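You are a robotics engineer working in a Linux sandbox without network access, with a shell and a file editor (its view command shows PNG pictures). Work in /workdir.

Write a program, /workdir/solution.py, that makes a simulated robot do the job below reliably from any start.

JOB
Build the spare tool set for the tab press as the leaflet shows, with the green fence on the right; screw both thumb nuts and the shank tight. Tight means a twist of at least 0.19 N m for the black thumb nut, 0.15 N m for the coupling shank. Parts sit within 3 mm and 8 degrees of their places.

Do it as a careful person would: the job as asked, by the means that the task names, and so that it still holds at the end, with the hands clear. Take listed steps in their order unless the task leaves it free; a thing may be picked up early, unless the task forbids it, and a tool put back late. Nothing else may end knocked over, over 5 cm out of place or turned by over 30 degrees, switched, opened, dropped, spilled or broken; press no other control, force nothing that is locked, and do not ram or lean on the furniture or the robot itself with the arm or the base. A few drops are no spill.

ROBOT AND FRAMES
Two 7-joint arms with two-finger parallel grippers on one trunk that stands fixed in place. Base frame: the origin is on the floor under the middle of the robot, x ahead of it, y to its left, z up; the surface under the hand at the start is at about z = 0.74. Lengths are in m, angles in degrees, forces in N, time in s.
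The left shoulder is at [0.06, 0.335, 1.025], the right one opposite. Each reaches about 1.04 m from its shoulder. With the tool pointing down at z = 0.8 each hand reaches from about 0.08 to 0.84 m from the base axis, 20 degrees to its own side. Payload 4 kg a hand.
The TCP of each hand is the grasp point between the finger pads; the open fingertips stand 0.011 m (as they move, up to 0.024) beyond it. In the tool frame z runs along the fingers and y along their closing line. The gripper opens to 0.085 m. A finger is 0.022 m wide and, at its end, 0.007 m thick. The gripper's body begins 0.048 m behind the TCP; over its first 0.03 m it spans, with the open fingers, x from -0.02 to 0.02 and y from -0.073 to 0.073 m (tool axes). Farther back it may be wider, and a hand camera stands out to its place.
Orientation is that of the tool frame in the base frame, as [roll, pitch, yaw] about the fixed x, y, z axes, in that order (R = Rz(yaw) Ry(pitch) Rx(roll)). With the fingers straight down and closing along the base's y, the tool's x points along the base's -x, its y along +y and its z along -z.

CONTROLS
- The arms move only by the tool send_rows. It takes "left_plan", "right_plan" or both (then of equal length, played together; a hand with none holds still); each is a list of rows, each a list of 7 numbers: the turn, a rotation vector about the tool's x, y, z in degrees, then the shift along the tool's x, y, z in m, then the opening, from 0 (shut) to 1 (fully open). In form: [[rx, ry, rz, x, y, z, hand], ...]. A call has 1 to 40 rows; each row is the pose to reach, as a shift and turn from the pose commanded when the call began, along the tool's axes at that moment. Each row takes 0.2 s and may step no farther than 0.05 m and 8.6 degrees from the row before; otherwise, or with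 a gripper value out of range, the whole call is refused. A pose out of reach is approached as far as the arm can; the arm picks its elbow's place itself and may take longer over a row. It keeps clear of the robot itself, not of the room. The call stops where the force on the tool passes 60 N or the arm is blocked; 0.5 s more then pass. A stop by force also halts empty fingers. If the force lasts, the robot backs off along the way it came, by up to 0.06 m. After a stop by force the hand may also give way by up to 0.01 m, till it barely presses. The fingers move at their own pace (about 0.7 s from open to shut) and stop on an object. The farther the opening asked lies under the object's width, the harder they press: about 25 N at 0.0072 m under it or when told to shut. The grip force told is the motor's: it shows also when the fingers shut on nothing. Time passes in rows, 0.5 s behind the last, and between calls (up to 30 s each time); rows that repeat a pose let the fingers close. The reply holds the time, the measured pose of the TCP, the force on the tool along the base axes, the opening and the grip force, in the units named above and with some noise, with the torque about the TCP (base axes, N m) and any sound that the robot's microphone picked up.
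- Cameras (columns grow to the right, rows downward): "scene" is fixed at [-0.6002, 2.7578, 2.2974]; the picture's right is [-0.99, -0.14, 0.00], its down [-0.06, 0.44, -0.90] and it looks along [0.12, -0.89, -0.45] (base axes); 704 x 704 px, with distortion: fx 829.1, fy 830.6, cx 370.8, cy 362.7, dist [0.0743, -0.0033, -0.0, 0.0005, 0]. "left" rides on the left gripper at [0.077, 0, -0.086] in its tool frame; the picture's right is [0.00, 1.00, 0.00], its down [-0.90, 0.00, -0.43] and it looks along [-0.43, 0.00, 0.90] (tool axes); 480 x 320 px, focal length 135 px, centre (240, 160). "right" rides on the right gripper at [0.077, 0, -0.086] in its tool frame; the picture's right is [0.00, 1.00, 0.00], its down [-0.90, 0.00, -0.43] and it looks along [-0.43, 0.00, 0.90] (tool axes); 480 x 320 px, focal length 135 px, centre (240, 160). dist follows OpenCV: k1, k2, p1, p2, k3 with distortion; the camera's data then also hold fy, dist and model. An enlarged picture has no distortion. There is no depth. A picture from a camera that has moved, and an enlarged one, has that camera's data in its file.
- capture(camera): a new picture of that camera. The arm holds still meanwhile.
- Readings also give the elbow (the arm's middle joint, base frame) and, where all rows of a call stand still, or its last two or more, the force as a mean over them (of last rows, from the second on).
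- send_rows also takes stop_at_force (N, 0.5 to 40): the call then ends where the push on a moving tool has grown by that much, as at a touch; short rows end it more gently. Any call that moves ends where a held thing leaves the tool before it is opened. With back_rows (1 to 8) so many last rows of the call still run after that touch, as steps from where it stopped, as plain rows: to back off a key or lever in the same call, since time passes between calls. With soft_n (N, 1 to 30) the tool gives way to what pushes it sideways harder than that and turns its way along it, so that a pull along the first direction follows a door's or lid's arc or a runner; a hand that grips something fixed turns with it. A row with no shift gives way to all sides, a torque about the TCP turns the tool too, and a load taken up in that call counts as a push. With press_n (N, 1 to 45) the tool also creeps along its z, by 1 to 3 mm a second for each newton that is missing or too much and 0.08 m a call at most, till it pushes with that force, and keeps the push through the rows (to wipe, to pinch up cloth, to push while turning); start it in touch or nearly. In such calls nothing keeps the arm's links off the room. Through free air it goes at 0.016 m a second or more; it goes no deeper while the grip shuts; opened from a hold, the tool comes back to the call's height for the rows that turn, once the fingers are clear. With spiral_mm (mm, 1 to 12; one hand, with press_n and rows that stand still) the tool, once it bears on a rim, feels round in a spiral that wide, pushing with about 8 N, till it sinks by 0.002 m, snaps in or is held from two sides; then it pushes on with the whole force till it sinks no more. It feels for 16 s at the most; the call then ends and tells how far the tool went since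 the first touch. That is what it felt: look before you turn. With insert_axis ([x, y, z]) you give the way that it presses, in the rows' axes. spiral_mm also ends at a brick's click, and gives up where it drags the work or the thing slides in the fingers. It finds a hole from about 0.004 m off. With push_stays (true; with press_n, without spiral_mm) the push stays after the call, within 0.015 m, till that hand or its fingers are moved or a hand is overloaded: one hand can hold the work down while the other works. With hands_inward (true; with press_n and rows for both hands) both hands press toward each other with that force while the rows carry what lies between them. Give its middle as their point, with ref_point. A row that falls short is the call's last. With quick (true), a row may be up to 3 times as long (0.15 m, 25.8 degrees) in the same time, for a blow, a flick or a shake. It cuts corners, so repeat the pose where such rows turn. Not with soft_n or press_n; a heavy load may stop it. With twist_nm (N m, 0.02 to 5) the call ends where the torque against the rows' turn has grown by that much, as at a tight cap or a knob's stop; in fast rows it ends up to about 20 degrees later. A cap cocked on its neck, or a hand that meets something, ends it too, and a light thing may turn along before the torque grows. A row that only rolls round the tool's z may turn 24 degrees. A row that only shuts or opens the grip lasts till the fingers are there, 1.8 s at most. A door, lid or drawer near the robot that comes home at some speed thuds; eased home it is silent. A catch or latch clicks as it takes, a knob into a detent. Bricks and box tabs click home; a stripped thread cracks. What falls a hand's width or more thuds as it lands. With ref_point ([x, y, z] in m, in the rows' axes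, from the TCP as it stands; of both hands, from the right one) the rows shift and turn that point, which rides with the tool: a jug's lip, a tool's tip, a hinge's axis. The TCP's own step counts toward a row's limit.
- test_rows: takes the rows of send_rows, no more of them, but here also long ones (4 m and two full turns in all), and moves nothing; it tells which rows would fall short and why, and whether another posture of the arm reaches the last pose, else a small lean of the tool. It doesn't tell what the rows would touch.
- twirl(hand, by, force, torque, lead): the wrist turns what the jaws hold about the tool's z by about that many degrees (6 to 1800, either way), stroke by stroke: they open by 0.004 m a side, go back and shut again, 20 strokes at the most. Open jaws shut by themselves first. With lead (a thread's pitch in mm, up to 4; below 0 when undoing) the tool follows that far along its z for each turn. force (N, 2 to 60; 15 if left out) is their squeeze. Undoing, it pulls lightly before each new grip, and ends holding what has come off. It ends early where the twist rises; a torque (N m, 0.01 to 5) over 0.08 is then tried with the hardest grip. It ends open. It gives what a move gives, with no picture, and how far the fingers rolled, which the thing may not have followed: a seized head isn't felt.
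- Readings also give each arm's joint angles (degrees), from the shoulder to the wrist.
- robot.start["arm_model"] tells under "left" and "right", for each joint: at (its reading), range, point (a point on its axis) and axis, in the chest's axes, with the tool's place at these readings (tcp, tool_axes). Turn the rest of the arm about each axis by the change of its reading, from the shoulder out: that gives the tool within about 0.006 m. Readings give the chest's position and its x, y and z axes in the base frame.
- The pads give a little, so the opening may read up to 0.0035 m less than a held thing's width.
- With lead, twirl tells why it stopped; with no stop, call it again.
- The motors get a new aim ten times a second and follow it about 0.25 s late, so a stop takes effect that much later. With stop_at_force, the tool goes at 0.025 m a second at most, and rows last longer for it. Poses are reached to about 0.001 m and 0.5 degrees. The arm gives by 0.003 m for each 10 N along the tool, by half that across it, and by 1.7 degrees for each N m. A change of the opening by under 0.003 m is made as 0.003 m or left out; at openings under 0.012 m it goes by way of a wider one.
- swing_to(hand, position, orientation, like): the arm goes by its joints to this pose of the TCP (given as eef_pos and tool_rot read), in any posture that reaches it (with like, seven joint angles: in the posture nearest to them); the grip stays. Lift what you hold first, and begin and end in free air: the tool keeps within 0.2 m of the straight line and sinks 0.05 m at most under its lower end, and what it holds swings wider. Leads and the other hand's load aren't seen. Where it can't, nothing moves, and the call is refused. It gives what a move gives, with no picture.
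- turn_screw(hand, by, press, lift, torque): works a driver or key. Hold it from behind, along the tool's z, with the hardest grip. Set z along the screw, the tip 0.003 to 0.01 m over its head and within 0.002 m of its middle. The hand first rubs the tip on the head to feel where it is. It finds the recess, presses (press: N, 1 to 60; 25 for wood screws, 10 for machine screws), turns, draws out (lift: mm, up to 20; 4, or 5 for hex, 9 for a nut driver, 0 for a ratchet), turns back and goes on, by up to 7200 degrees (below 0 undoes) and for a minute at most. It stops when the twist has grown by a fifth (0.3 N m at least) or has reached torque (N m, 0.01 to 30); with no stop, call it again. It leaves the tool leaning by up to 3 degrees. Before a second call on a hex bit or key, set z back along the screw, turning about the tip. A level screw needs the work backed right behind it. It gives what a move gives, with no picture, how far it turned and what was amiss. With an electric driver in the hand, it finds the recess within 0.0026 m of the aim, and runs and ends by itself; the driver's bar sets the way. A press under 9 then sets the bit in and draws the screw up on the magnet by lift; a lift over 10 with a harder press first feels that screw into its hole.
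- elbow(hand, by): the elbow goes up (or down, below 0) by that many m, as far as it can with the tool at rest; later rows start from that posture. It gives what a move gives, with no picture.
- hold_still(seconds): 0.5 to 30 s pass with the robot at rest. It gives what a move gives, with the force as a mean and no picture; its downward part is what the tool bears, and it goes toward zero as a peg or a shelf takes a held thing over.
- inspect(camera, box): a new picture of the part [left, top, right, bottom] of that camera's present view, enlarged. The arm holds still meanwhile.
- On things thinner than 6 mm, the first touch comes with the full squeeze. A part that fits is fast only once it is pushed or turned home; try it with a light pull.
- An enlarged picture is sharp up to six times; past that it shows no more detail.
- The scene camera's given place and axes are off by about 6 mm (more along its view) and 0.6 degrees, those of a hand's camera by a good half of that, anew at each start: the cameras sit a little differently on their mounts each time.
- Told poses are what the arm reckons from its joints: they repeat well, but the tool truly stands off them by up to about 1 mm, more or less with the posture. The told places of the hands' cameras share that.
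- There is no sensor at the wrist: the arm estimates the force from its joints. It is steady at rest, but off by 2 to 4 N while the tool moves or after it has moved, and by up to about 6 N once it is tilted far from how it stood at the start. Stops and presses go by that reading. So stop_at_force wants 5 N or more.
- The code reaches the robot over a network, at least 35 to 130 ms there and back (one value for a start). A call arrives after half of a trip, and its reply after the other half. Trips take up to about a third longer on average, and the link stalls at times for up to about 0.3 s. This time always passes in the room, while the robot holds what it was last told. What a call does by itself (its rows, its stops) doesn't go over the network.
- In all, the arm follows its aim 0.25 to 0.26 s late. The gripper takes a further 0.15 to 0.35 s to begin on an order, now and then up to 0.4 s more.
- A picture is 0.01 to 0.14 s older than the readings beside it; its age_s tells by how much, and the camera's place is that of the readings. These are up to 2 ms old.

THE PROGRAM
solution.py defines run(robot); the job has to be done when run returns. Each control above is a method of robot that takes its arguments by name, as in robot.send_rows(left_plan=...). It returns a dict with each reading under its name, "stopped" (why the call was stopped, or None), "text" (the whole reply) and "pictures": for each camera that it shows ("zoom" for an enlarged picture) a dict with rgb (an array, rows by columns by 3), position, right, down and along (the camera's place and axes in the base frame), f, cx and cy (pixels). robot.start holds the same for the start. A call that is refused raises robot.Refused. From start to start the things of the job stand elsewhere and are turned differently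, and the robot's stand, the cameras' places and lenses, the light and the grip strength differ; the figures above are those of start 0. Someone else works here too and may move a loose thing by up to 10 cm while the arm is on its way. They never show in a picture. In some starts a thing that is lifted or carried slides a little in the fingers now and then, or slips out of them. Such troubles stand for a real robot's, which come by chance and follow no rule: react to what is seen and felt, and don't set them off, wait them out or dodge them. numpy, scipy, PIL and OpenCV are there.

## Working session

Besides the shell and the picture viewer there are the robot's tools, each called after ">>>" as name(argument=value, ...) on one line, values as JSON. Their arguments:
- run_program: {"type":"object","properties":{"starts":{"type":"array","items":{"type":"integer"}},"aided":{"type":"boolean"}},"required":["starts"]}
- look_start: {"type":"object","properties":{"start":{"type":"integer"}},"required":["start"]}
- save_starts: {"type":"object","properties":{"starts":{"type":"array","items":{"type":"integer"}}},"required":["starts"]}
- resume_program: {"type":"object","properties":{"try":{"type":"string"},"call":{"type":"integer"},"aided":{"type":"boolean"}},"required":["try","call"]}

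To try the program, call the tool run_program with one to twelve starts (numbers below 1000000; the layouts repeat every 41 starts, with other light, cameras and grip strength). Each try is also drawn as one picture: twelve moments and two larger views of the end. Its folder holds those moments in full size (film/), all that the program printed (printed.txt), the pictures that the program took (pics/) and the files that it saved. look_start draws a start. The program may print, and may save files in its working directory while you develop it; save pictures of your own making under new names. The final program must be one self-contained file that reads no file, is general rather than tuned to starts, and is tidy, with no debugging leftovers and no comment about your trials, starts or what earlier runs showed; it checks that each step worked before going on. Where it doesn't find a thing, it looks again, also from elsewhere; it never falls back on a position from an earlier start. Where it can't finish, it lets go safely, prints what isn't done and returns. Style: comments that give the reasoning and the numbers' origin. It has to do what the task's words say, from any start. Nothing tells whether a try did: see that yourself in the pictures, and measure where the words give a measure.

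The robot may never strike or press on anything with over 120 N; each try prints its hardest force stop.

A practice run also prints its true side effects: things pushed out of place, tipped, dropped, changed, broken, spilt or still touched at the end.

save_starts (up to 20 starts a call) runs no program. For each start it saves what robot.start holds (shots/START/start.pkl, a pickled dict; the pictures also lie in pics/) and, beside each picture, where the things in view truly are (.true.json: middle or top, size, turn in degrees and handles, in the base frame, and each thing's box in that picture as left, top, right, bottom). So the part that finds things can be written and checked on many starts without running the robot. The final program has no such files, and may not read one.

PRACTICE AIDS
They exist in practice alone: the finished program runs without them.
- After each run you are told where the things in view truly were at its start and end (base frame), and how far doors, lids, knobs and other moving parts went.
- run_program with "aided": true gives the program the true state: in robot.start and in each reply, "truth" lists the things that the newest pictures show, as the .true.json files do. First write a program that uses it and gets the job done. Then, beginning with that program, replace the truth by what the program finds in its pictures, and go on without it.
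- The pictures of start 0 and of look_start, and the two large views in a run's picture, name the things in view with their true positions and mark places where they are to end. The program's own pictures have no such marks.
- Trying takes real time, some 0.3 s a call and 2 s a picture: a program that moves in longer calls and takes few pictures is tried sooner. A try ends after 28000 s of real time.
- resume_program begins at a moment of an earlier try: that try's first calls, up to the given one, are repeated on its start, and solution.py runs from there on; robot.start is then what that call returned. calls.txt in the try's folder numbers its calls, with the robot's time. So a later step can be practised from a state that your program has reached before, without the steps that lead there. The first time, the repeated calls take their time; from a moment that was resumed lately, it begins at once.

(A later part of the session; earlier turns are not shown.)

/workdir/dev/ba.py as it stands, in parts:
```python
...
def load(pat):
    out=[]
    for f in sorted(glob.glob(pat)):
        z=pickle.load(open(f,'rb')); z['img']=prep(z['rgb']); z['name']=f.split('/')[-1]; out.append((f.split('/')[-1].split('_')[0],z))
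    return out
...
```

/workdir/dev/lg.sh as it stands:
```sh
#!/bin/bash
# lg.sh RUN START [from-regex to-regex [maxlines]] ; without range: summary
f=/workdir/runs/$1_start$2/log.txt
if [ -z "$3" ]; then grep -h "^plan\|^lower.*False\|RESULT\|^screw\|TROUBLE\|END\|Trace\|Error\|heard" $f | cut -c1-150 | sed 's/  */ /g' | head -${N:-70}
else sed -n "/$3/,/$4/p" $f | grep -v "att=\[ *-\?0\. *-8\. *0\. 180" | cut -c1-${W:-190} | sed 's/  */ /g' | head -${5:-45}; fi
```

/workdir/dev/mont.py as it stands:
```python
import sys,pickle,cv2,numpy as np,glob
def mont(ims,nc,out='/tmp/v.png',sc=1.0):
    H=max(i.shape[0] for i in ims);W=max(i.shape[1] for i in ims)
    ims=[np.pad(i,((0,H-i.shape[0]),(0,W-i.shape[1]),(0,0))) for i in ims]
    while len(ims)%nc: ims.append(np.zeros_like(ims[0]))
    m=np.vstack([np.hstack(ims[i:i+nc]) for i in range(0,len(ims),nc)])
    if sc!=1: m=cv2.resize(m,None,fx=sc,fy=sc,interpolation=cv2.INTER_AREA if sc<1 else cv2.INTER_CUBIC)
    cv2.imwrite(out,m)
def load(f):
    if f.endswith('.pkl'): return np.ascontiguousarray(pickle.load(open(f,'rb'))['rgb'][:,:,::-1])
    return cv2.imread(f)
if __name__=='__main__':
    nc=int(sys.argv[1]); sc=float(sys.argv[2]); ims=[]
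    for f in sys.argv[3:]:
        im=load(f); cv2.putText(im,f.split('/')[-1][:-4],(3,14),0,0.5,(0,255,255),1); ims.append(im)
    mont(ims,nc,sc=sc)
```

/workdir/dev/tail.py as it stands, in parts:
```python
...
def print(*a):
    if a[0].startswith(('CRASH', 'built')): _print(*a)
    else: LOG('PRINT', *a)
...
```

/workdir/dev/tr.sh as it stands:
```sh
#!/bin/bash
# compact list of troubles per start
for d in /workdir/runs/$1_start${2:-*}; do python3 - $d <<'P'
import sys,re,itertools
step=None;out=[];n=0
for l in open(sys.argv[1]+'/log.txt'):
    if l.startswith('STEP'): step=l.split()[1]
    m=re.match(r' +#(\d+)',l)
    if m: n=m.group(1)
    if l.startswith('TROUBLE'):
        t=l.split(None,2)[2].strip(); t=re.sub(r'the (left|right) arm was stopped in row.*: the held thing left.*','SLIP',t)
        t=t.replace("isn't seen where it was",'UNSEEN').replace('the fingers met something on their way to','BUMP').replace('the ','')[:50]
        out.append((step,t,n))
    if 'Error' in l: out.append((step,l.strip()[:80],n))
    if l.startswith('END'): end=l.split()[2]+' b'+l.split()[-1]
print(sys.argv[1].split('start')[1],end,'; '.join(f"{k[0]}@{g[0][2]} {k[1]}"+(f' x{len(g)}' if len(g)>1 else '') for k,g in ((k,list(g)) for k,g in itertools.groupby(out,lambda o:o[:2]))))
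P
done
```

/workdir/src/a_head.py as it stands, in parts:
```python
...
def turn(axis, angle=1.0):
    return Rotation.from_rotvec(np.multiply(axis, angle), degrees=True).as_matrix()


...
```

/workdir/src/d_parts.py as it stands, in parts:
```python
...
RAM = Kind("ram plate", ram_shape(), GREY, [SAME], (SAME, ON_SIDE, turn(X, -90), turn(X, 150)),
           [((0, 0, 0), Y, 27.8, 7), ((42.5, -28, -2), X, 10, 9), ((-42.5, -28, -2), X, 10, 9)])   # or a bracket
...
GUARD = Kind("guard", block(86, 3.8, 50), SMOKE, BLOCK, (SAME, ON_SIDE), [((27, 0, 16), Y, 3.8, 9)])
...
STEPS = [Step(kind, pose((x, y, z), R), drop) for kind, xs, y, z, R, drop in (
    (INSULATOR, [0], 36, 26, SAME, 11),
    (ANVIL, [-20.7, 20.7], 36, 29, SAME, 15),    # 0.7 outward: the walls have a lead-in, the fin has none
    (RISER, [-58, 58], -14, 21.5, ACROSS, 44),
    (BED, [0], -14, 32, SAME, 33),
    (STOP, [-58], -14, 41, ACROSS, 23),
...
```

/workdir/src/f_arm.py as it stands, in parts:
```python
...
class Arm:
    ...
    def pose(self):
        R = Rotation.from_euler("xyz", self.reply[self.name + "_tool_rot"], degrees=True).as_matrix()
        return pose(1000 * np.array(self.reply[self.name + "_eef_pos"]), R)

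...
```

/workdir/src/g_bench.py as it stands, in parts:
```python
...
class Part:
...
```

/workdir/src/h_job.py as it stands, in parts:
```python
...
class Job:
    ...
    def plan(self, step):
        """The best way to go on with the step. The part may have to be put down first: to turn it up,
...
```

>>> run_program(starts=[42,43,44,45,47,49,51,52,54,55,56,57], aided=true)

```text
start 42: the simulator could not run this start; take another

start 43: the program ran to its end; ended at 2285 s after 1037 calls; force stops 0; side effects: none; picture: runs/021_start43/film.png
truly, at the start (base frame, m): tool base middle [0.38, 0.094, 0.782], turned 99.0 degrees; anvil insulator middle [0.382, -0.243, 0.75], turned 57.0 degrees; bakelite bed middle [0.719, -0.041, 0.745], turned -85.0 degrees; steel anvil middle [0.67, -0.251, 0.748], turned -69.0 degrees; riser bar middle [0.624, -0.011, 0.745], turned 157.0 degrees; end stop middle [0.512, 0.153, 0.744], turned -79.0 degrees; slotted clamp middle [0.671, 0.243, 0.743], turned 156.0 degrees; setting sleeve middle [0.549, -0.007, 0.762], turned -85.0 degrees; steel anvil middle [0.397, -0.093, 0.748], turned -66.0 degrees; riser bar middle [0.591, 0.072, 0.745], turned -121.0 degrees; side fence middle [0.711, 0.151, 0.744], turned -100.0 degrees; slotted clamp middle [0.631, -0.149, 0.743], turned -45.0 degrees; setting sleeve middle [0.506, 0.056, 0.762], turned -28.0 degrees; ram plate middle [0.802, 0.005, 0.765], turned -90.0 degrees; smoked guard middle [0.787, 0.203, 0.769], turned -97.0 degrees; black thumb nut middle [0.535, -0.274, 0.747], turned 19.0 degrees
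truly, at the end (base frame, m): tool base middle [0.38, 0.094, 0.782], turned 99.0 degrees; anvil insulator middle [0.343, 0.088, 0.766], turned 99.0 degrees; bakelite bed middle [0.394, 0.096, 0.772], turned 98.0 degrees; steel anvil middle [0.347, 0.068, 0.769], turned 99.0 degrees; riser bar middle [0.402, 0.039, 0.761], turned 99.0 degrees; end stop middle [0.402, 0.038, 0.781], turned -82.0 degrees; slotted clamp middle [0.402, 0.038, 0.788], turned -81.0 degrees; setting sleeve middle [0.354, 0.025, 0.778], turned -118.0 degrees; steel anvil middle [0.34, 0.109, 0.769], turned 99.0 degrees; riser bar middle [0.385, 0.153, 0.761], turned -81.0 degrees; side fence middle [0.386, 0.153, 0.781], turned -82.0 degrees; slotted clamp middle [0.386, 0.153, 0.788], turned -81.0 degrees; setting sleeve middle [0.334, 0.152, 0.778], turned 2.0 degrees; ram plate middle [0.35, 0.089, 0.805], turned 99.0 degrees; smoked guard middle [0.787, 0.203, 0.769], turned -97.0 degrees; black thumb nut middle [0.401, 0.156, 0.799], turned 39.0 degrees
built 15

start 44: the program ran to its end; ended at 1967 s after 904 calls; force stops 0; side effects: none; picture: runs/021_start44/film.png
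truly, at the start (base frame, m): tool base middle [0.525, 0.122, 0.782], turned -96.0 degrees; anvil insulator middle [0.356, 0.117, 0.75], turned 122.0 degrees; bakelite bed middle [0.662, 0.128, 0.745], turned -78.0 degrees; steel anvil middle [0.638, -0.146, 0.748], turned 53.0 degrees; riser bar middle [0.441, 0.245, 0.745], turned 90.0 degrees; end stop middle [0.639, 0.308, 0.744], turned -34.0 degrees; setting sleeve middle [0.416, 0.102, 0.762], turned -108.0 degrees; steel anvil middle [0.688, -0.195, 0.748], turned 79.0 degrees; riser bar middle [0.551, 0.272, 0.745], turned -130.0 degrees; side fence middle [0.491, 0.36, 0.744], turned -80.0 degrees; slotted clamp middle [0.767, 0.237, 0.743], turned -172.0 degrees; setting sleeve middle [0.631, -0.064, 0.762], turned 57.0 degrees; ram plate middle [0.686, -0.031, 0.764], turned 92.0 degrees; smoked guard middle [0.713, 0.279, 0.769], turned -95.0 degrees; black thumb nut middle [0.502, -0.071, 0.747], turned 137.0 degrees; black thumb nut middle [0.431, -0.051, 0.747], turned 117.0 degrees
truly, at the end (base frame, m): tool base middle [0.525, 0.122, 0.782], turned -96.0 degrees; anvil insulator middle [0.561, 0.118, 0.766], turned 84.0 degrees; bakelite bed middle [0.511, 0.123, 0.772], turned 84.0 degrees; steel anvil middle [0.564, 0.139, 0.769], turned 84.0 degrees; riser bar middle [0.506, 0.065, 0.761], turned 84.0 degrees; end stop middle [0.518, 0.181, 0.781], turned -96.0 degrees; setting sleeve middle [0.568, 0.182, 0.778], turned -159.0 degrees; steel anvil middle [0.559, 0.097, 0.769], turned 83.0 degrees; riser bar middle [0.518, 0.181, 0.761], turned -96.0 degrees; side fence middle [0.505, 0.066, 0.781], turned -96.0 degrees; slotted clamp middle [0.518, 0.18, 0.788], turned -96.0 degrees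; setting sleeve middle [0.554, 0.054, 0.778], turned 90.0 degrees; ram plate middle [0.432, 0.044, 0.756], turned -93.0 degrees; smoked guard middle [0.713, 0.279, 0.769], turned -95.0 degrees; black thumb nut middle [0.489, 0.067, 0.799], turned -1.0 degrees; black thumb nut middle [0.502, 0.183, 0.799], turned -27.0 degrees
built 15

start 45: the program ran to its end; ended at 1583 s after 629 calls; force stops 0; side effects: none; picture: runs/021_start45/film.png
truly, at the start (base frame, m): tool base middle [0.546, -0.02, 0.782], turned -6.0 degrees; anvil insulator middle [0.664, -0.159, 0.75], turned 137.0 degrees; bakelite bed middle [0.701, -0.017, 0.745], turned -85.0 degrees; steel anvil middle [0.408, 0.023, 0.748], turned 10.0 degrees; riser bar middle [0.664, 0.119, 0.745], turned 44.0 degrees; end stop middle [0.507, 0.118, 0.744], turned -92.0 degrees; slotted clamp middle [0.593, 0.112, 0.743], turned 90.0 degrees; setting sleeve middle [0.72, -0.341, 0.762], turned -45.0 degrees; steel anvil middle [0.582, -0.269, 0.748], turned 6.0 degrees; riser bar middle [0.423, 0.119, 0.745], turned -163.0 degrees; side fence middle [0.663, 0.208, 0.744], turned 15.0 degrees; slotted clamp middle [0.507, 0.234, 0.743], turned -145.0 degrees; setting sleeve middle [0.769, -0.188, 0.762], turned -28.0 degrees; ram plate middle [0.746, -0.032, 0.758], turned 90.0 degrees; smoked guard middle [0.797, 0.118, 0.769], turned -105.0 degrees; black thumb nut middle [0.461, -0.144, 0.747], turned -99.0 degrees
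truly, at the end (base frame, m): tool base middle [0.546, -0.02, 0.782], turned -6.0 degrees; anvil insulator middle [0.551, 0.016, 0.766], turned 174.0 degrees; bakelite bed middle [0.546, -0.034, 0.772], turned 174.0 degrees; steel anvil middle [0.571, 0.013, 0.769], turned -7.0 degrees; riser bar middle [0.488, -0.028, 0.761], turned -6.0 degrees; end stop middle [0.488, -0.028, 0.781], turned 174.0 degrees; slotted clamp middle [0.487, -0.029, 0.788], turned -7.0 degrees; setting sleeve middle [0.487, 0.023, 0.778], turned 24.0 degrees; steel anvil middle [0.53, 0.018, 0.769], turned -6.0 degrees; riser bar middle [0.603, -0.041, 0.761], turned 174.0 degrees; side fence middle [0.602, -0.041, 0.781], turned -6.0 degrees; slotted clamp middle [0.602, -0.041, 0.788], turned 174.0 degrees; setting sleeve middle [0.614, 0.008, 0.778], turned 133.0 degrees; ram plate middle [0.55, 0.011, 0.805], turned -6.0 degrees; smoked guard middle [0.549, -0.003, 0.818], turned -6.0 degrees; black thumb nut middle [0.485, -0.044, 0.799], turned -153.0 degrees
built 17

start 47: the simulator could not run this start; take another

start 49: the program ran to its end; ended at 1382 s after 522 calls; force stops 0; side effects: none; picture: runs/021_start49/film.png
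truly, at the start (base frame, m): tool base middle [0.595, 0.119, 0.782], turned -93.0 degrees; anvil insulator middle [0.566, -0.186, 0.75], turned 30.0 degrees; bakelite bed middle [0.71, 0.134, 0.745], turned 90.0 degrees; steel anvil middle [0.612, -0.084, 0.748], turned 93.0 degrees; riser bar middle [0.451, 0.093, 0.745], turned -98.0 degrees; end stop middle [0.513, 0.353, 0.744], turned 23.0 degrees; slotted clamp middle [0.473, 0.294, 0.743], turned -86.0 degrees; setting sleeve middle [0.495, -0.069, 0.762], turned -21.0 degrees; steel anvil middle [0.554, -0.023, 0.748], turned -126.0 degrees; riser bar middle [0.581, 0.243, 0.745], turned 93.0 degrees; side fence middle [0.657, 0.247, 0.744], turned -77.0 degrees; slotted clamp middle [0.626, 0.334, 0.743], turned -82.0 degrees; setting sleeve middle [0.687, 0.006, 0.762], turned -64.0 degrees; ram plate middle [0.803, 0.079, 0.765], turned -91.0 degrees; smoked guard middle [0.766, 0.303, 0.769], turned -108.0 degrees; black thumb nut middle [0.667, -0.111, 0.747], turned 59.0 degrees
truly, at the end (base frame, m): tool base middle [0.595, 0.119, 0.782], turned -92.0 degrees; anvil insulator middle [0.631, 0.117, 0.766], turned 88.0 degrees; bakelite bed middle [0.581, 0.119, 0.772], turned -93.0 degrees; steel anvil middle [0.63, 0.096, 0.769], turned 87.0 degrees; riser bar middle [0.579, 0.061, 0.761], turned -93.0 degrees; end stop middle [0.583, 0.177, 0.781], turned 88.0 degrees; slotted clamp middle [0.584, 0.177, 0.788], turned -92.0 degrees; setting sleeve middle [0.634, 0.182, 0.778], turned 12.0 degrees; steel anvil middle [0.632, 0.138, 0.769], turned 88.0 degrees; riser bar middle [0.583, 0.177, 0.761], turned 87.0 degrees; side fence middle [0.578, 0.061, 0.781], turned -93.0 degrees; slotted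 clamp middle [0.579, 0.061, 0.788], turned -93.0 degrees; ram plate middle [0.625, 0.117, 0.805], turned -93.0 degrees; smoked guard middle [0.611, 0.119, 0.818], turned 87.0 degrees; black thumb nut middle [0.562, 0.062, 0.799], turned -80.0 degrees; black thumb nut middle [0.567, 0.178, 0.799], turned 65.0 degrees
built 17

start 51: the program ran to its end; ended at 2869 s after 914 calls; force stops 0; side effects: none; picture: runs/021_start51/film.png
truly, at the start (base frame, m): tool base middle [0.58, -0.021, 0.782], turned -85.0 degrees; anvil insulator middle [0.553, -0.22, 0.75], turned -79.0 degrees; bakelite bed middle [0.704, -0.027, 0.745], turned -90.0 degrees; steel anvil middle [0.68, 0.107, 0.748], turned 2.0 degrees; riser bar middle [0.372, 0.194, 0.745], turned 2.0 degrees; end stop middle [0.421, 0.111, 0.744], turned -9.0 degrees; slotted clamp middle [0.524, 0.27, 0.743], turned 30.0 degrees; setting sleeve middle [0.81, -0.237, 0.762], turned 103.0 degrees; steel anvil middle [0.735, -0.139, 0.748], turned 180.0 degrees; riser bar middle [0.579, 0.153, 0.745], turned 145.0 degrees; side fence middle [0.677, 0.281, 0.744], turned 86.0 degrees; slotted clamp middle [0.739, 0.083, 0.743], turned -90.0 degrees; setting sleeve middle [0.611, -0.239, 0.762], turned 57.0 degrees; ram plate middle [0.769, -0.026, 0.76], turned 60.0 degrees; smoked guard middle [0.775, 0.207, 0.769], turned -83.0 degrees; black thumb nut middle [0.446, -0.058, 0.747], turned -74.0 degrees
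truly, at the end (base frame, m): tool base middle [0.58, -0.021, 0.782], turned -85.0 degrees; anvil insulator middle [0.617, -0.018, 0.766], turned -85.0 degrees; bakelite bed middle [0.567, -0.022, 0.772], turned -85.0 degrees; steel anvil middle [0.615, 0.003, 0.769], turned -85.0 degrees; riser bar middle [0.572, -0.08, 0.761], turned 95.0 degrees; end stop middle [0.561, 0.036, 0.781], turned 95.0 degrees; slotted clamp middle [0.562, 0.036, 0.788], turned 95.0 degrees; riser bar middle [0.562, 0.035, 0.761], turned -85.0 degrees; side fence middle [0.572, -0.08, 0.781], turned 95.0 degrees; slotted clamp middle [0.572, -0.08, 0.788], turned -86.0 degrees; setting sleeve middle [0.611, 0.046, 0.778], turned 148.0 degrees; ram plate middle [0.611, -0.019, 0.805], turned -86.0 degrees; smoked guard middle [0.598, -0.02, 0.818], turned -85.0 degrees; black thumb nut middle [0.546, 0.034, 0.799], turned 177.0 degrees; black thumb nut middle [0.555, -0.082, 0.799], turned 162.0 degrees; coupling shank middle [0.617, -0.019, 0.831], turned 140.0 degrees
built 17

start 52: the simulator could not run this start; take another

start 54: the program ran to its end; ended at 2954 s after 1362 calls; force stops 0; side effects: none; picture: runs/021_start54/film.png
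truly, at the start (base frame, m): tool base middle [0.54, 0.101, 0.782], turned -88.0 degrees; anvil insulator middle [0.616, -0.107, 0.75], turned 79.0 degrees; bakelite bed middle [0.666, 0.161, 0.745], turned -90.0 degrees; steel anvil middle [0.673, -0.006, 0.748], turned -146.0 degrees; riser bar middle [0.425, 0.156, 0.745], turned 112.0 degrees; end stop middle [0.418, 0.306, 0.744], turned 125.0 degrees; slotted clamp middle [0.592, 0.311, 0.743], turned 79.0 degrees; setting sleeve middle [0.673, -0.078, 0.762], turned -164.0 degrees; steel anvil middle [0.533, -0.093, 0.748], turned 151.0 degrees; riser bar middle [0.497, 0.286, 0.745], turned -155.0 degrees; side fence middle [0.637, 0.382, 0.744], turned -11.0 degrees; slotted clamp middle [0.43, 0.221, 0.743], turned -152.0 degrees; setting sleeve middle [0.326, -0.079, 0.762], turned -37.0 degrees; ram plate middle [0.708, 0.196, 0.759], turned 106.0 degrees; smoked guard middle [0.725, 0.37, 0.769], turned -98.0 degrees; black thumb nut middle [0.467, -0.046, 0.747], turned 119.0 degrees
truly, at the end (base frame, m): tool base middle [0.54, 0.101, 0.782], turned -88.0 degrees; anvil insulator middle [0.576, 0.102, 0.766], turned 92.0 degrees; bakelite bed middle [0.527, 0.1, 0.772], turned -88.0 degrees; riser bar middle [0.525, 0.158, 0.761], turned 93.0 degrees; end stop middle [0.524, 0.158, 0.781], turned 92.0 degrees; slotted clamp middle [0.529, 0.042, 0.788], turned 92.0 degrees; setting sleeve middle [0.579, 0.038, 0.778], turned -109.0 degrees; steel anvil middle [0.577, 0.081, 0.769], turned 91.0 degrees; riser bar middle [0.529, 0.042, 0.761], turned -87.0 degrees; side fence middle [0.528, 0.042, 0.781], turned 92.0 degrees; slotted clamp middle [0.524, 0.158, 0.788], turned -88.0 degrees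; setting sleeve middle [0.574, 0.166, 0.778], turned 42.0 degrees; ram plate middle [0.57, 0.103, 0.805], turned -88.0 degrees; smoked guard middle [0.426, -0.017, 0.765], turned -60.0 degrees; black thumb nut middle [0.508, 0.158, 0.799], turned -16.0 degrees; black thumb nut middle [0.512, 0.042, 0.799], turned -158.0 degrees
built 16

start 55: the program ran to its end; ended at 2472 s after 1079 calls; force stops 0; side effects: none; picture: runs/021_start55/film.png
truly, at the start (base frame, m): tool base middle [0.546, 0.113, 0.782], turned 169.0 degrees; anvil insulator middle [0.631, -0.034, 0.75], turned 63.0 degrees; bakelite bed middle [0.71, 0.105, 0.745], turned -90.0 degrees; steel anvil middle [0.479, -0.156, 0.748], turned 128.0 degrees; riser bar middle [0.439, 0.356, 0.745], turned -155.0 degrees; end stop middle [0.698, 0.253, 0.744], turned 156.0 degrees; slotted clamp middle [0.409, 0.213, 0.743], turned 101.0 degrees; setting sleeve middle [0.804, -0.078, 0.762], turned -48.0 degrees; steel anvil middle [0.71, -0.116, 0.748], turned 91.0 degrees; riser bar middle [0.633, 0.237, 0.745], turned 4.0 degrees; side fence middle [0.54, 0.257, 0.744], turned -19.0 degrees; slotted clamp middle [0.683, 0.361, 0.743], turned -74.0 degrees; setting sleeve middle [0.482, 0.008, 0.762], turned -18.0 degrees; ram plate middle [0.774, 0.086, 0.761], turned -92.0 degrees; smoked guard middle [0.792, 0.301, 0.769], turned -68.0 degrees; black thumb nut middle [0.717, -0.027, 0.747], turned 15.0 degrees
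truly, at the end (base frame, m): tool base middle [0.546, 0.113, 0.782], turned 169.0 degrees; anvil insulator middle [0.539, 0.077, 0.766], turned 169.0 degrees; bakelite bed middle [0.549, 0.127, 0.772], turned -11.0 degrees; steel anvil middle [0.56, 0.073, 0.769], turned 169.0 degrees; riser bar middle [0.492, 0.138, 0.761], turned -11.0 degrees; end stop middle [0.606, 0.115, 0.781], turned -11.0 degrees; slotted clamp middle [0.492, 0.137, 0.788], turned -11.0 degrees; setting sleeve middle [0.477, 0.09, 0.778], turned -34.0 degrees; steel anvil middle [0.519, 0.081, 0.769], turned 169.0 degrees; riser bar middle [0.606, 0.115, 0.761], turned 169.0 degrees; side fence middle [0.492, 0.138, 0.781], turned 169.0 degrees; slotted clamp middle [0.605, 0.115, 0.788], turned 169.0 degrees; setting sleeve middle [0.602, 0.065, 0.778], turned 95.0 degrees; ram plate middle [0.539, 0.072, 0.805], turned -11.0 degrees; smoked guard middle [0.792, 0.301, 0.769], turned -68.0 degrees; black thumb nut middle [0.495, 0.154, 0.799], turned -3.0 degrees
built 15

start 56: the program ran to its end; ended at 1641 s after 642 calls; force stops 0; side effects: none; picture: runs/021_start56/film.png
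truly, at the start (base frame, m): tool base middle [0.419, 0.096, 0.782], turned 144.0 degrees; anvil insulator middle [0.451, -0.104, 0.75], turned 98.0 degrees; bakelite bed middle [0.669, 0.029, 0.745], turned -104.0 degrees; steel anvil middle [0.351, -0.118, 0.748], turned 41.0 degrees; riser bar middle [0.529, -0.103, 0.745], turned -95.0 degrees; end stop middle [0.401, 0.302, 0.744], turned 14.0 degrees; setting sleeve middle [0.728, -0.119, 0.762], turned -54.0 degrees; steel anvil middle [0.583, 0.165, 0.748], turned -175.0 degrees; riser bar middle [0.614, 0.234, 0.745], turned -75.0 degrees; side fence middle [0.566, 0.318, 0.744], turned 53.0 degrees; slotted clamp middle [0.695, 0.337, 0.743], turned -89.0 degrees; setting sleeve middle [0.587, 0.108, 0.762], turned 17.0 degrees; ram plate middle [0.752, 0.055, 0.765], turned -90.0 degrees; smoked guard middle [0.704, 0.242, 0.769], turned -76.0 degrees; black thumb nut middle [0.752, -0.169, 0.747], turned 15.0 degrees; black thumb nut middle [0.639, -0.138, 0.747], turned 43.0 degrees
truly, at the end (base frame, m): tool base middle [0.419, 0.096, 0.782], turned 144.0 degrees; anvil insulator middle [0.398, 0.066, 0.766], turned 144.0 degrees; bakelite bed middle [0.428, 0.107, 0.772], turned -36.0 degrees; steel anvil middle [0.381, 0.078, 0.769], turned 144.0 degrees; riser bar middle [0.474, 0.073, 0.761], turned -36.0 degrees; end stop middle [0.475, 0.074, 0.781], turned 144.0 degrees; slotted clamp middle [0.38, 0.141, 0.788], turned 144.0 degrees; setting sleeve middle [0.346, 0.104, 0.778], turned -16.0 degrees; steel anvil middle [0.414, 0.054, 0.769], turned 144.0 degrees; riser bar middle [0.38, 0.141, 0.761], turned 144.0 degrees; side fence middle [0.381, 0.141, 0.781], turned 144.0 degrees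; slotted clamp middle [0.474, 0.073, 0.788], turned 144.0 degrees; setting sleeve middle [0.45, 0.029, 0.778], turned 108.0 degrees; ram plate middle [0.401, 0.071, 0.805], turned 144.0 degrees; smoked guard middle [0.41, 0.082, 0.818], turned -36.0 degrees; black thumb nut middle [0.484, 0.086, 0.799], turned 147.0 degrees
built 17

start 57: the program ran to its end; ended at 1577 s after 620 calls; force stops 0; side effects: none; picture: runs/021_start57/film.png
truly, at the start (base frame, m): tool base middle [0.595, 0.015, 0.782], turned -91.0 degrees; anvil insulator middle [0.741, -0.171, 0.75], turned 103.0 degrees; bakelite bed middle [0.727, 0.023, 0.745], turned -82.0 degrees; steel anvil middle [0.663, -0.166, 0.748], turned -144.0 degrees; riser bar middle [0.655, 0.274, 0.745], turned -52.0 degrees; end stop middle [0.454, 0.046, 0.744], turned 113.0 degrees; slotted clamp middle [0.373, -0.004, 0.743], turned -10.0 degrees; setting sleeve middle [0.534, -0.167, 0.762], turned 11.0 degrees; steel anvil middle [0.632, -0.237, 0.748], turned 121.0 degrees; riser bar middle [0.522, 0.177, 0.745], turned 176.0 degrees; side fence middle [0.675, 0.166, 0.744], turned -49.0 degrees; slotted clamp middle [0.609, 0.181, 0.743], turned -5.0 degrees; setting sleeve middle [0.455, -0.081, 0.762], turned -30.0 degrees; ram plate middle [0.771, 0.028, 0.765], turned -79.0 degrees; smoked guard middle [0.806, 0.198, 0.769], turned -86.0 degrees; black thumb nut middle [0.556, -0.252, 0.747], turned 91.0 degrees
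truly, at the end (base frame, m): tool base middle [0.595, 0.015, 0.782], turned -91.0 degrees; bakelite bed middle [0.581, 0.015, 0.772], turned 89.0 degrees; steel anvil middle [0.631, -0.006, 0.769], turned -91.0 degrees; riser bar middle [0.58, -0.043, 0.761], turned -91.0 degrees; end stop middle [0.583, 0.073, 0.781], turned 89.0 degrees; slotted clamp middle [0.58, -0.043, 0.788], turned 89.0 degrees; setting sleeve middle [0.63, -0.05, 0.778], turned -4.0 degrees; steel anvil middle [0.632, 0.035, 0.769], turned -91.0 degrees; riser bar middle [0.582, 0.073, 0.761], turned -91.0 degrees; side fence middle [0.58, -0.042, 0.781], turned -91.0 degrees; slotted clamp middle [0.582, 0.073, 0.788], turned 89.0 degrees; setting sleeve middle [0.632, 0.079, 0.778], turned -37.0 degrees; ram plate middle [0.626, 0.015, 0.805], turned -91.0 degrees; smoked guard middle [0.613, 0.016, 0.818], turned -91.0 degrees; black thumb nut middle [0.566, 0.074, 0.799], turned -24.0 degrees; black thumb nut middle [0.564, -0.042, 0.799], turned -42.0 degrees
built 17
```

```bash
cd /workdir; for s in 43 44 45 49 51 54 55 56 57; do dev/tr.sh 021 $s | cut -c1-900; done
```

```text
43 4092s b15 15@459 BUMP shank; 15@498 right arm fell short of its goal x5; 15@698 BUMP shank; 15@737 right arm fell short of its goal; 15@781 BUMP shank; 15@834 shank UNSEEN; 15@884 no way is found to take shank x4; 15@1037 shank can't be built in
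44 3351s b15 1@89 anvil UNSEEN; 14@500 SLIP; 15@625 right arm fell short of its goal; 15@681 shank has been moved; 15@753 right arm fell short of its goal; 15@902 BUMP shank; 15@904 shank can't be built in
45 2884s b17 0@70 insulator UNSEEN; 15@515 right arm fell short of its goal
49 2541s b17 
51 5586s b17 5@177 BUMP ram plate; 15@546 shank UNSEEN; 15@672 shank doesn't come tight x2
54 5417s b16 16@554 guard doesn't go down; 16@618 guard UNSEEN x4; 16@836 BUMP guard; 16@887 guard UNSEEN x10; 16@1362 guard can't be built in
55 4745s b15 15@439 BUMP shank; 15@493 shank UNSEEN; 15@543 no way is found to take shank; 15@606 fingers shut on 10 mm, not on shank; 15@645 shank UNSEEN; 15@695 no way is found to take shank x2; 15@806 BUMP shank; 15@855 no way is found to take shank; 15@924 shank UNSEEN; 15@965 shank has been moved; 15@1027 BUMP shank; 15@1076 no way is found to take shank; 15@1079 shank can't be built in
56 2950s b17 3@131 SLIP; 15@506 SLIP
57 2804s b17 2@113 SLIP
```

```bash
cd /workdir; ls -la --time-style=full-iso runs | tail -15; for s in 42 47 52; do ls runs/021_start$s 2>&1 | head -5; tail -5 runs/021_start$s/log.txt 2>&1 | cut -c1-200; done; ls -la --time-style=full-iso runs/021_start49 | head -12; ls /tmp/bash_jobs.* | tail -3; ps aux | head -20
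```

```text
drwxr-xr-x  4 agent agent 12288 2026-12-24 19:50:44.086557197 +0000 018_start9
drwxr-xr-x  4 agent agent 12288 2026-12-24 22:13:52.046871080 +0000 019_start1
drwxr-xr-x  4 agent agent  4096 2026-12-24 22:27:51.782901772 +0000 020_start1
drwxr-xr-x  4 agent agent 12288 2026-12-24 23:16:48.939009123 +0000 021_start42
drwxr-xr-x  4 agent agent 20480 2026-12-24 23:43:51.443068424 +0000 021_start43
drwxr-xr-x  4 agent agent 12288 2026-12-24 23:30:06.383038269 +0000 021_start44
drwxr-xr-x  4 agent agent 12288 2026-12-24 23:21:23.691019165 +0000 021_start45
drwxr-xr-x  4 agent agent 16384 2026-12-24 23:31:10.367040607 +0000 021_start47
drwxr-xr-x  4 agent agent 12288 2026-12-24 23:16:21.139008107 +0000 021_start49
drwxr-xr-x  4 agent agent 16384 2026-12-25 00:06:39.015118408 +0000 021_start51
drwxr-xr-x  4 agent agent 12288 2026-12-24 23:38:20.799056339 +0000 021_start52
drwxr-xr-x  4 agent agent 20480 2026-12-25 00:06:21.735117776 +0000 021_start54
drwxr-xr-x  4 agent agent 20480 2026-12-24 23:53:48.467090245 +0000 021_start55
drwxr-xr-x  4 agent agent 12288 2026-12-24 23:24:31.043026012 +0000 021_start56
drwxr-xr-x  4 agent agent 12288 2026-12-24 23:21:59.143020460 +0000 021_start57
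f068.jpg
f071.jpg
f077.jpg
f078.jpg
f084.jpg
  #584 t=1459.9 (3.4s) r 12  p=[609.5 -88.  896.4] att=[ 17.  10.  -0. 249.] w=37.6 F=[0.6, -0.3, 0.7] Mz=-0.1 
  #586 t=1462.9 (3.0s) r 12  p=[584.9 -44.3 887.8] att=[  0.   0.  -0. 329.] w=37.6 F=[2.1, -0.8, 0.8] Mz=-0.17 
take_stock [59s] 
   guard [ 751. -423.  752.] yaw 89 up 81 m 0.25
   truth smoked guard [450, 0, 765] yaw 90.0 tilt 0
f068.jpg
f071.jpg
f077.jpg
f085.jpg
f088.jpg
  #882 t=2027.6 (2.3s) l 12  p=[549.2  74.7 895.9] att=[ 18.  -7.   0. 197.] w=33.9 F=[0.9, -0.5, 0.2] Mz=-0.05 
  #884 t=2030.7 (2.5s) l 12  p=[569.  122.  888.4] att=[  0.   0.  -0. 277.] w=33.9 F=[-0.9, -0.7, -0.5] Mz=0.03 
take_stock [87s] 
   guard [882. 431. 758.] yaw 176 up 68 m 0.19
   truth smoked guard [450, -1, 765] yaw -90.0 tilt 0
f068.jpg
f071.jpg
f077.jpg
f078.jpg
f084.jpg
    fit v874 0.78 moved [-0.09  0.12  0.02  0.   -0.01 -0.04] spread 0.3
see_base [1s] [542.48 123.75 739.97   0.09  -0.04 -89.09]
    fit v875 0.33 moved [ 0.93  0.35  0.01 -0.04  0.23 -0.07] spread 0.7
    merit v875 guard 0.04 at [559.4 123.1 818. ] up 0
see_placed [2s] RESULT guard h=None merit 0.04
total 95724
drwxr-xr-x  4 agent agent   12288 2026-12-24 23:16:21.139008107 +0000 .
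drwxr-xr-x 60 agent agent    4096 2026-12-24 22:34:11.210915640 +0000 ..
-rw-r--r--  1 agent agent   11087 1970-01-01 00:00:00.000000000 +0000 calls.txt
-rw-r--r--  1 agent agent   45915 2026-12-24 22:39:39.313289708 +0000 f068.jpg
-rw-r--r--  1 agent agent   47510 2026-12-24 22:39:45.633406881 +0000 f071.jpg
-rw-r--r--  1 agent agent   46531 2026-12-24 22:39:56.390420130 +0000 f077.jpg
-rw-r--r--  1 agent agent   33521 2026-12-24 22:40:20.128943955 +0000 f085.jpg
-rw-r--r--  1 agent agent   37437 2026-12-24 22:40:27.858340384 +0000 f088.jpg
-rw-r--r--  1 agent agent   53357 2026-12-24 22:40:43.464993124 +0000 f094.jpg
-rw-r--r--  1 agent agent   41651 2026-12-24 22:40:44.425153717 +0000 f095.jpg
-rw-r--r--  1 agent agent   57074 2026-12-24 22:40:58.881466795 +0000 f101.jpg
afa521ba7ba7
USER       PID %CPU %MEM    VSZ   RSS TTY      STAT START   TIME COMMAND
root         1  0.3  0.3  66008 13588 ?        S<Ll Dec24   3:19 /process_api --firecracker-init --addr 0.0.0.0:2024 --max-ws-buffer-size 32768 --block-local-connections --log-vsock-port 5002 --control-vsock-port 5001 --listen-vsock-port 2024 --tcp-readiness-only --auth-required
root         2  0.0  0.0      0     0 ?        S    Dec24   0:00 [kthreadd]
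root         3  0.0  0.0      0     0 ?        S    Dec24   0:00 [pool_workqueue_release]
root         4  0.0  0.0      0     0 ?        I<   Dec24   0:00 [kworker/R-rcu_gp]
root         5  0.0  0.0      0     0 ?        I<   Dec24   0:00 [kworker/R-sync_wq]
root         6  0.0  0.0      0     0 ?        I<   Dec24   0:00 [kworker/R-kvfree_rcu_reclaim]
root         7  0.0  0.0      0     0 ?        I<   Dec24   0:00 [kworker/R-slub_flushwq]
root         8  0.0  0.0      0     0 ?        I<   Dec24   0:00 [kworker/R-netns]
root        10  0.0  0.0      0     0 ?        I<   Dec24   0:00 [kworker/0:0H-kblockd]
root        13  0.0  0.0      0     0 ?        I<   Dec24   0:00 [kworker/R-mm_percpu_wq]
root        14  0.0  0.0      0     0 ?        S    Dec24   0:00 [ksoftirqd/0]
root        15  0.0  0.0      0     0 ?        I    Dec24   0:04 [rcu_preempt]
root        16  0.0  0.0      0     0 ?        S    Dec24   0:00 [rcu_exp_par_gp_kthread_worker/0]
root        17  0.0  0.0      0     0 ?        S    Dec24   0:00 [rcu_exp_gp_kthread_worker]
root        18  0.0  0.0      0     0 ?        S    Dec24   0:00 [migration/0]
root        19  0.0  0.0      0     0 ?        I<   Dec24   0:00 [kworker/R-vmap_drain]
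root        20  0.0  0.0      0     0 ?        I<   Dec24   0:00 [kworker/R-vmap_drain_helpers]
root        21  0.0  0.0      0     0 ?        S    Dec24   0:00 [cpuhp/0]
root        22  0.0  0.0      0     0 ?        S    Dec24   0:00 [cpuhp/1]
```

```bash
cd /workdir; dmesg 2>&1 | grep -i "oom\|killed" | tail -8 | cut -c1-220; ps aux --sort=-%cpu | head -6 | cut -c1-200; free -m; df -h /workdir | tail -1; for s in 42 47 52; do ls -l --time-style=full-iso runs/021_start$s/log.txt; ls runs/021_start$s | grep -v "^[fv][0-9]" | tr '\n' ' '; dev/tr.sh 021 $s 2>&1 | tail -1; done
```

```text
USER       PID %CPU %MEM    VSZ   RSS TTY      STAT START   TIME COMMAND
root         1  0.3  0.3  66012 13596 ?        S<Ll Dec24   3:19 /process_api --firecracker-init --addr 0.0.0.0:2024 --max-ws-buffer-size 32768 --block-local-connections --log-vsock-port 5002 --contro
root      5992  0.1  0.0      0     0 ?        I    06:19   0:00 [kdamond.0]
root      5987  0.0  0.0      0     0 ?        I    06:18   0:00 [kworker/1:0-virtio_vsock]
root        43  0.0  0.0      0     0 ?        SN   Dec24   0:05 [khugepaged]
               total        used        free      shared  buff/cache   available
Mem:            3984         378        2874          13         983        3606
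Swap:              0           0           0
/dev/vda        252G  7.7G   74G  10% /
-rw-r--r-- 1 agent agent 73356 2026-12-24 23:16:48.943995251 +0000 runs/021_start42/log.txt
log.txt pics printed.txt solution.py state00.pk state01.pk state02.pk state03.pk state04.pk state05.pk state06.pk state07.pk state08.pk state09.pk state10.pk state11.pk state12.pk state13.pk state14.pk state15.pk state16.pk survey0004.pk survey0182.pk survey0541.pk truth0064.pk truth0216.pk truth0587.pk NameError: name 'end' is not defined
-rw-r--r-- 1 agent agent 95769 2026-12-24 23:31:10.371252426 +0000 runs/021_start47/log.txt
log.txt pics printed.txt solution.py state00.pk state01.pk state02.pk state03.pk state04.pk state05.pk state06.pk state07.pk state08.pk state09.pk state10.pk state11.pk state12.pk state13.pk state14.pk state15.pk state16.pk survey0004.pk survey0090.pk survey0579.pk survey0633.pk survey0687.pk survey0737.pk survey0787.pk survey0837.pk truth0064.pk truth0124.pk truth0627.pk truth0681.pk truth0735.pk truth0785.pk truth0835.pk truth0885.pk NameError: name 'end' is not defined
-rw-r--r-- 1 agent agent 99794 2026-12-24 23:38:20.871056342 +0000 runs/021_start52/log.txt
log.txt pics printed.txt solution.py state00.pk state01.pk state02.pk state03.pk state04.pk state05.pk state06.pk state07.pk state08.pk state09.pk state10.pk state11.pk state12.pk state13.pk state14.pk state15.pk state16.pk survey0004.pk survey0227.pk survey0410.pk survey0545.pk survey0623.pk survey0678.pk survey0823.pk truth0064.pk truth0261.pk truth0444.pk truth0593.pk truth0671.pk truth0726.pk truth0871.pk NameError: name 'end' is not defined
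```

```bash
cd /workdir/dev; cat > t27.py <<'EOF'
from off import *
import faulthandler; faulthandler.dump_traceback_later(25,exit=True)
st=pickle.load(open('/workdir/runs/021_start42/state16.pk','rb'))
j=Job(Rb); j.base=st['base']; j.built=STEPS[:16]; j.carried={RAM,GUARD}; j.clutter=st['clutter']; j.loose=[Part(GUARD,pose((751,-423,752),turn(Z,89)@turn(X,81)))]
try: print(j.plan(STEPS[16]).cost)
except Trouble as e: print(e)
EOF
python3 t27.py 2>&1 | grep -v scipy | head -8; cd ..; sed -i 's/^step=None;out=\[\];n=0/step=None;out=[];n=0;end="HUNG"/' dev/tr.sh; for s in 42 47 52; do dev/tr.sh 021 $s | cut -c1-600; done; for s in 42 47 52 54; do echo == $s; W=150 dev/lg.sh 021 $s 'STEP 16' 'END' 400 | grep "^plan\|merit v\|TROUBLE\|^ guard\|truth\|^lower\|see_held" | head -16; done
```

```text
Timeout (0:00:25)!
Thread 0x00007f6f334fd780 (most recent call first):
  File "/workdir/src/a_head.py", line 23 in turn
  File "/workdir/src/f_arm.py", line 89 in within_reach
  File "/workdir/src/g_bench.py", line 227 in way_to_push
  File "/workdir/src/h_job.py", line 212 in plan
  File "/workdir/dev/t27.py", line 5 in <module>
42 HUNG 16@538 guard UNSEEN
47 HUNG 0@87 insulator UNSEEN; 16@568 left arm fell short of its goal x2; 16@629 no guard is found; 16@684 guard UNSEEN; 16@734 no guard is found x3
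52 HUNG 8@224 slotted clamp UNSEEN; 12@408 SLIP; 15@542 shank UNSEEN; 15@621 BUMP shank; 15@676 right arm fell short of its goal; 16@814 guard doesn't go down
== 42
plan [2s] === 16 guard c7.4 aside=1 from [777. 151. 769.] l [-30. -2. 0. 273.] w4 skew 0 to [450. 19. 799.] [30. -0. 0. 90.]
 merit v523 guard 0.46 at [777.2 150.7 769. ] up 0 moved 0.3
 merit v526 guard 0.51 at [777. 150.6 769. ] up 0 moved 0.2
see_held [1s] guard vs guess (tool axes) [ 0.12 -0.16 0.28] [ 0.03 -0.11 0.1 ] True
plan [1s] === 16 guard c0.1 aside=0 from [450. 0. 769.] l [-0. -0. 0. 90.] w4 skew 0 to [601. -18. 850.] [ 0. 0. -0. 90.]
 merit v539 guard 0.23 at [449.8 -0.1 769. ] up 0 moved 0.2
TROUBLE approach the guard isn't seen where it was
 guard [ 751. -423. 752.] yaw 89 up 81 m 0.25
 truth smoked guard [450, 0, 765] yaw 90.0 tilt 0
== 47
plan [1s] === 16 guard c3.1 aside=0 from [774. 336. 769.] l [ 0. -0. 0. 108.] w4 skew 0 to [585. 149. 850.] [ 0. -0. 0. 91.]
 merit v560 guard 0.67 at [774.5 336.4 769. ] up 0 moved 0.8
 merit v563 guard 0.64 at [774.4 336.4 769. ] up 0 moved 0.1
TROUBLE move the left arm fell short of its goal
TROUBLE move the left arm fell short of its goal
see_held [1s] guard vs guess (tool axes) [-0.83 -0.13 -0.53] [0.07 2.45 0.11] True
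 truth smoked guard [450, -1, 765] yaw -90.0 tilt 0
 merit v631 guard 0.03 at [585.2 122.2 818.4] up 0
TROUBLE plan no guard is found
 guard [ 522. -293. 776.] yaw 90 up 16 m 0.19
 truth smoked guard [450, -1, 765] yaw -90.0 tilt 0
plan [0s] === 16 guard c2.1 aside=0 from [ 522. -293. 776.] r [-14. -8. 0. 271.] w4 skew 0 to [586. 95. 850.] [ 0. -0. 0. 271.]
 merit v685 guard 0.13 at [ 519.6 -282.7 776.1] up 12 moved 10.4
TROUBLE approach the guard isn't seen where it was
 truth smoked guard [450, -1, 765] yaw -90.0 tilt 0
TROUBLE plan no guard is found
== 52
plan [2s] === 16 guard c2.3 aside=0 from [742. 306. 769.] l [ -0. -0. 0. 256.] w4 skew 0 to [559. 151. 850.] [ 0. -0. 0. 91.]
 merit v785 guard 0.71 at [741.3 307. 769. ] up 0 moved 0.7
 merit v788 guard 0.62 at [741.1 307. 769. ] up 0 moved 0.2
see_held [1s] guard vs guess (tool axes) [ 2.92 -1.12 -24.11] [-1.26 6.97 0.09] True
lower [66s] False off [ 0.84 -6.33 18.74]
see_held [1s] guard vs guess (tool axes) [-0.76 -0.31 1.05] [ 0.69 -1.07 0.17] True
lower [60s] False off [ 0.35 -5.25 18.17]
see_held [2s] guard vs guess (tool axes) [ 0.16 0.05 -0.1 ] [-0.07 -0. -0.56] True
lower [58s] False off [ 0.07 -2.76 18.12]
TROUBLE build_in the guard doesn't go down
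see_held [1s] guard vs guess (tool axes) [-1.85 1.09 17.26] [ 0.94 -0.19 0.19] True
 guard [829. 443. 742.] yaw 4 up 90 m 0.16
 truth smoked guard [449, -20, 765] yaw 120.0 tilt 0
 merit v875 guard 0.04 at [559.4 123.1 818. ] up 0
== 54
plan [1s] === 16 guard c2.1 aside=0 from [725. 370. 769.] l [-0. 0. 0. 83.] w4 skew 0 to [556. 128. 850.] [ 0. 0. -0. 92.]
 merit v525 guard 0.75 at [725.2 370. 769. ] up 0 moved 0.3
 merit v528 guard 0.70 at [725.1 370.1 769. ] up 0 moved 0.1
see_held [1s] guard vs guess (tool axes) [ 9.7 -0.7 -17.03] [-0.24 16.25 -0.06] True
lower [57s] False off [-1.3 1.85 26.59]
see_held [1s] guard vs guess (tool axes) [ 1.09 -0.57 -2.21] [ 1.49 1.49 -1.1 ] True
lower [62s] False off [ 2.45 -2.12 26.64]
see_held [1s] guard vs guess (tool axes) [ 1.21 0.47 -2.43] [-0.32 1.65 -0.93] True
lower [57s] False off [-0.64 -2.01 27.75]
TROUBLE build_in the guard doesn't go down
see_held [1s] guard vs guess (tool axes) [-9.2 0.08 16.66] [ 0.77 -13.1 1.24] True
 guard [ 810. -433. 778.] yaw 68 up 2 m 0.19
 truth smoked guard [426, -17, 765] yaw -60.0 tilt 0
 merit v615 guard 0.06 at [556.3 102.1 818.2] up 2
plan [1s] === 16 guard c9.2 aside=0 from [ 810. -433. 778.] r [ -4. -6. 0. 248.] w4 skew 6 to [558. 75. 850.] [ 0. 0. -0. 272.]
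 merit v619 guard 0.08 at [ 820.1 -431.2 776.9] up 2 moved 10.3
```

```bash
cd /workdir; W=250 dev/lg.sh 021 47 'STEP 16' 'see_held' 22 | tail -12; echo; W=170 dev/lg.sh 021 52 'STEP 16' 'lower' 30 | tail -14;  W=170 dev/lg.sh 021 54 'STEP 16' 'lower' 30 | grep "fit v"
```

```text
 #567 t=1464.0 (1.9s) l 5 {'stop_at_force': 25} p=[766.3 361.6 825.5] att=[ 0. -0. 0. 107.] w=3.8 F=[-0.8, -1.4, -0.5] Mz=0.02 
 #568 t=1466.9 (5.9s) l 11 p=[588.9 151.9 900.8] att=[-0. -1. 0. 92.] w=3.8 F=[-0.8, 6.5, 24.2] Mz=0.08 
TROUBLE move the left arm fell short of its goal
PRINT guard: the left arm fell short of its goal
 #569 t=1468.5 (3.5s) l 5 {'stop_at_force': 25} p=[585.3 148.4 904.9] att=[-0. -0. 0. 91.] w=3.8 F=[-1.0, -0.8, -0.5] Mz=-0.09 
 #570 t=1470.8 (3.5s) l 8 p=[442.9 25.2 816.9] att=[ 0. 1. -0. 90.] w=3.8 F=[-0.6, -0.5, 0.4] Mz=0.11 
TROUBLE move the left arm fell short of its goal
PRINT guard: the left arm fell short of its goal
 #571 t=1475.6 (6.2s) l 21 {'stop_at_force': 25} p=[443.6 26.2 921.6] att=[ 0. 1. -0. 90.] w=3.8 F=[-0.5, -1.1, -0.9] Mz=0.05 
 #572 t=1477.1 (2.3s) l 4 p=[450.2 26.3 830.7] att=[-0. 0. 0. 90.] w=3.8 F=[-0.1, -1.4, -0.3] Mz=0.18 
 fit v573 0.28 moved [-1.3 -0.12 0.18 0.03 0.07 0.07] spread 0.4
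 fit v573 0.75 moved [-0.83 -0.13 -0.53 0.07 2.45 0.11] spread 8

 #793 t=1982.1 (8.7s) l 24 p=[558.6 151.4 883.8] att=[-0. -0. 0. 91.] w=4.1 F=[-2.4, 0.9, -1.1] Mz=0.04 
 fit v794 0.78 moved [-0.41 0.17 -0.04 -0.01 -0. 0.04] spread 0.3
see_base [1s] [542.41 123.81 740.09 0.08 -0.04 -89.06]
 fit v795 0.43 moved [-0.04 0.14 -0.07 0.01 0.04 -0.27] spread 0.4
 fit v795 0.52 moved [ 2.64 -1.03 -26.68 -1.64 3.21 0.15] spread 8
 fit v795 0.57 moved [ 7.44 -0.93 -29.01 -1.83 16.82 -1.02] spread 8
 fit v795 0.63 moved [ 2.97 -0.95 -24.77 -1.69 -5.09 0.26] spread 8
 fit v795 0.64 moved [ 2.92 -1.12 -29.11 -1.25 -5.03 0.22] spread 8
see_held [1s] guard vs guess (tool axes) [ 2.92 -1.12 -24.11] [-1.26 6.97 0.09] True
 #796 t=1983.6 (2.8s) l 2 p=[557.4 150. 854.6] att=[ 7. -1. 0. 91.] w=4.1 F=[-1.6, -0.8, 0.1] Mz=-0.07 
 #797 t=1985.8 (6.9s) l 17 {'stop_at_force': 8} p=[557.7 149.7 848.9] att=[ 7. -2. 0. 91.] w=4.1 F=[-2.5, 2.0, 0.8] Mz=-0.14 STOP stopped in row
 #798 t=2003.0 (56.4s) l 2 {'press_n': 10, 'spiral_mm': 3} p=[558. 146.6 847.9] att=[ 7. -2. 0. 91.] w=4.1 F=[-4.2, 4.8, 8.5] Mz=0.18 
 | the left tool went since the first touch: [-0.0001, -0.003, -0.0005]
lower [66s] False off [ 0.84 -6.33 18.74]
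 fit v534 0.77 moved [ 0.22 0.46 -0.13 0. -0.01 -0.04] spread 0.3
 fit v535 0.50 moved [-0.57 0.2 0.05 0.01 -0. 0.23] spread 0.4
 fit v535 0.63 moved [ 9.7 -0.7 -17.03 -0.24 16.25 -0.06] spread 8
```

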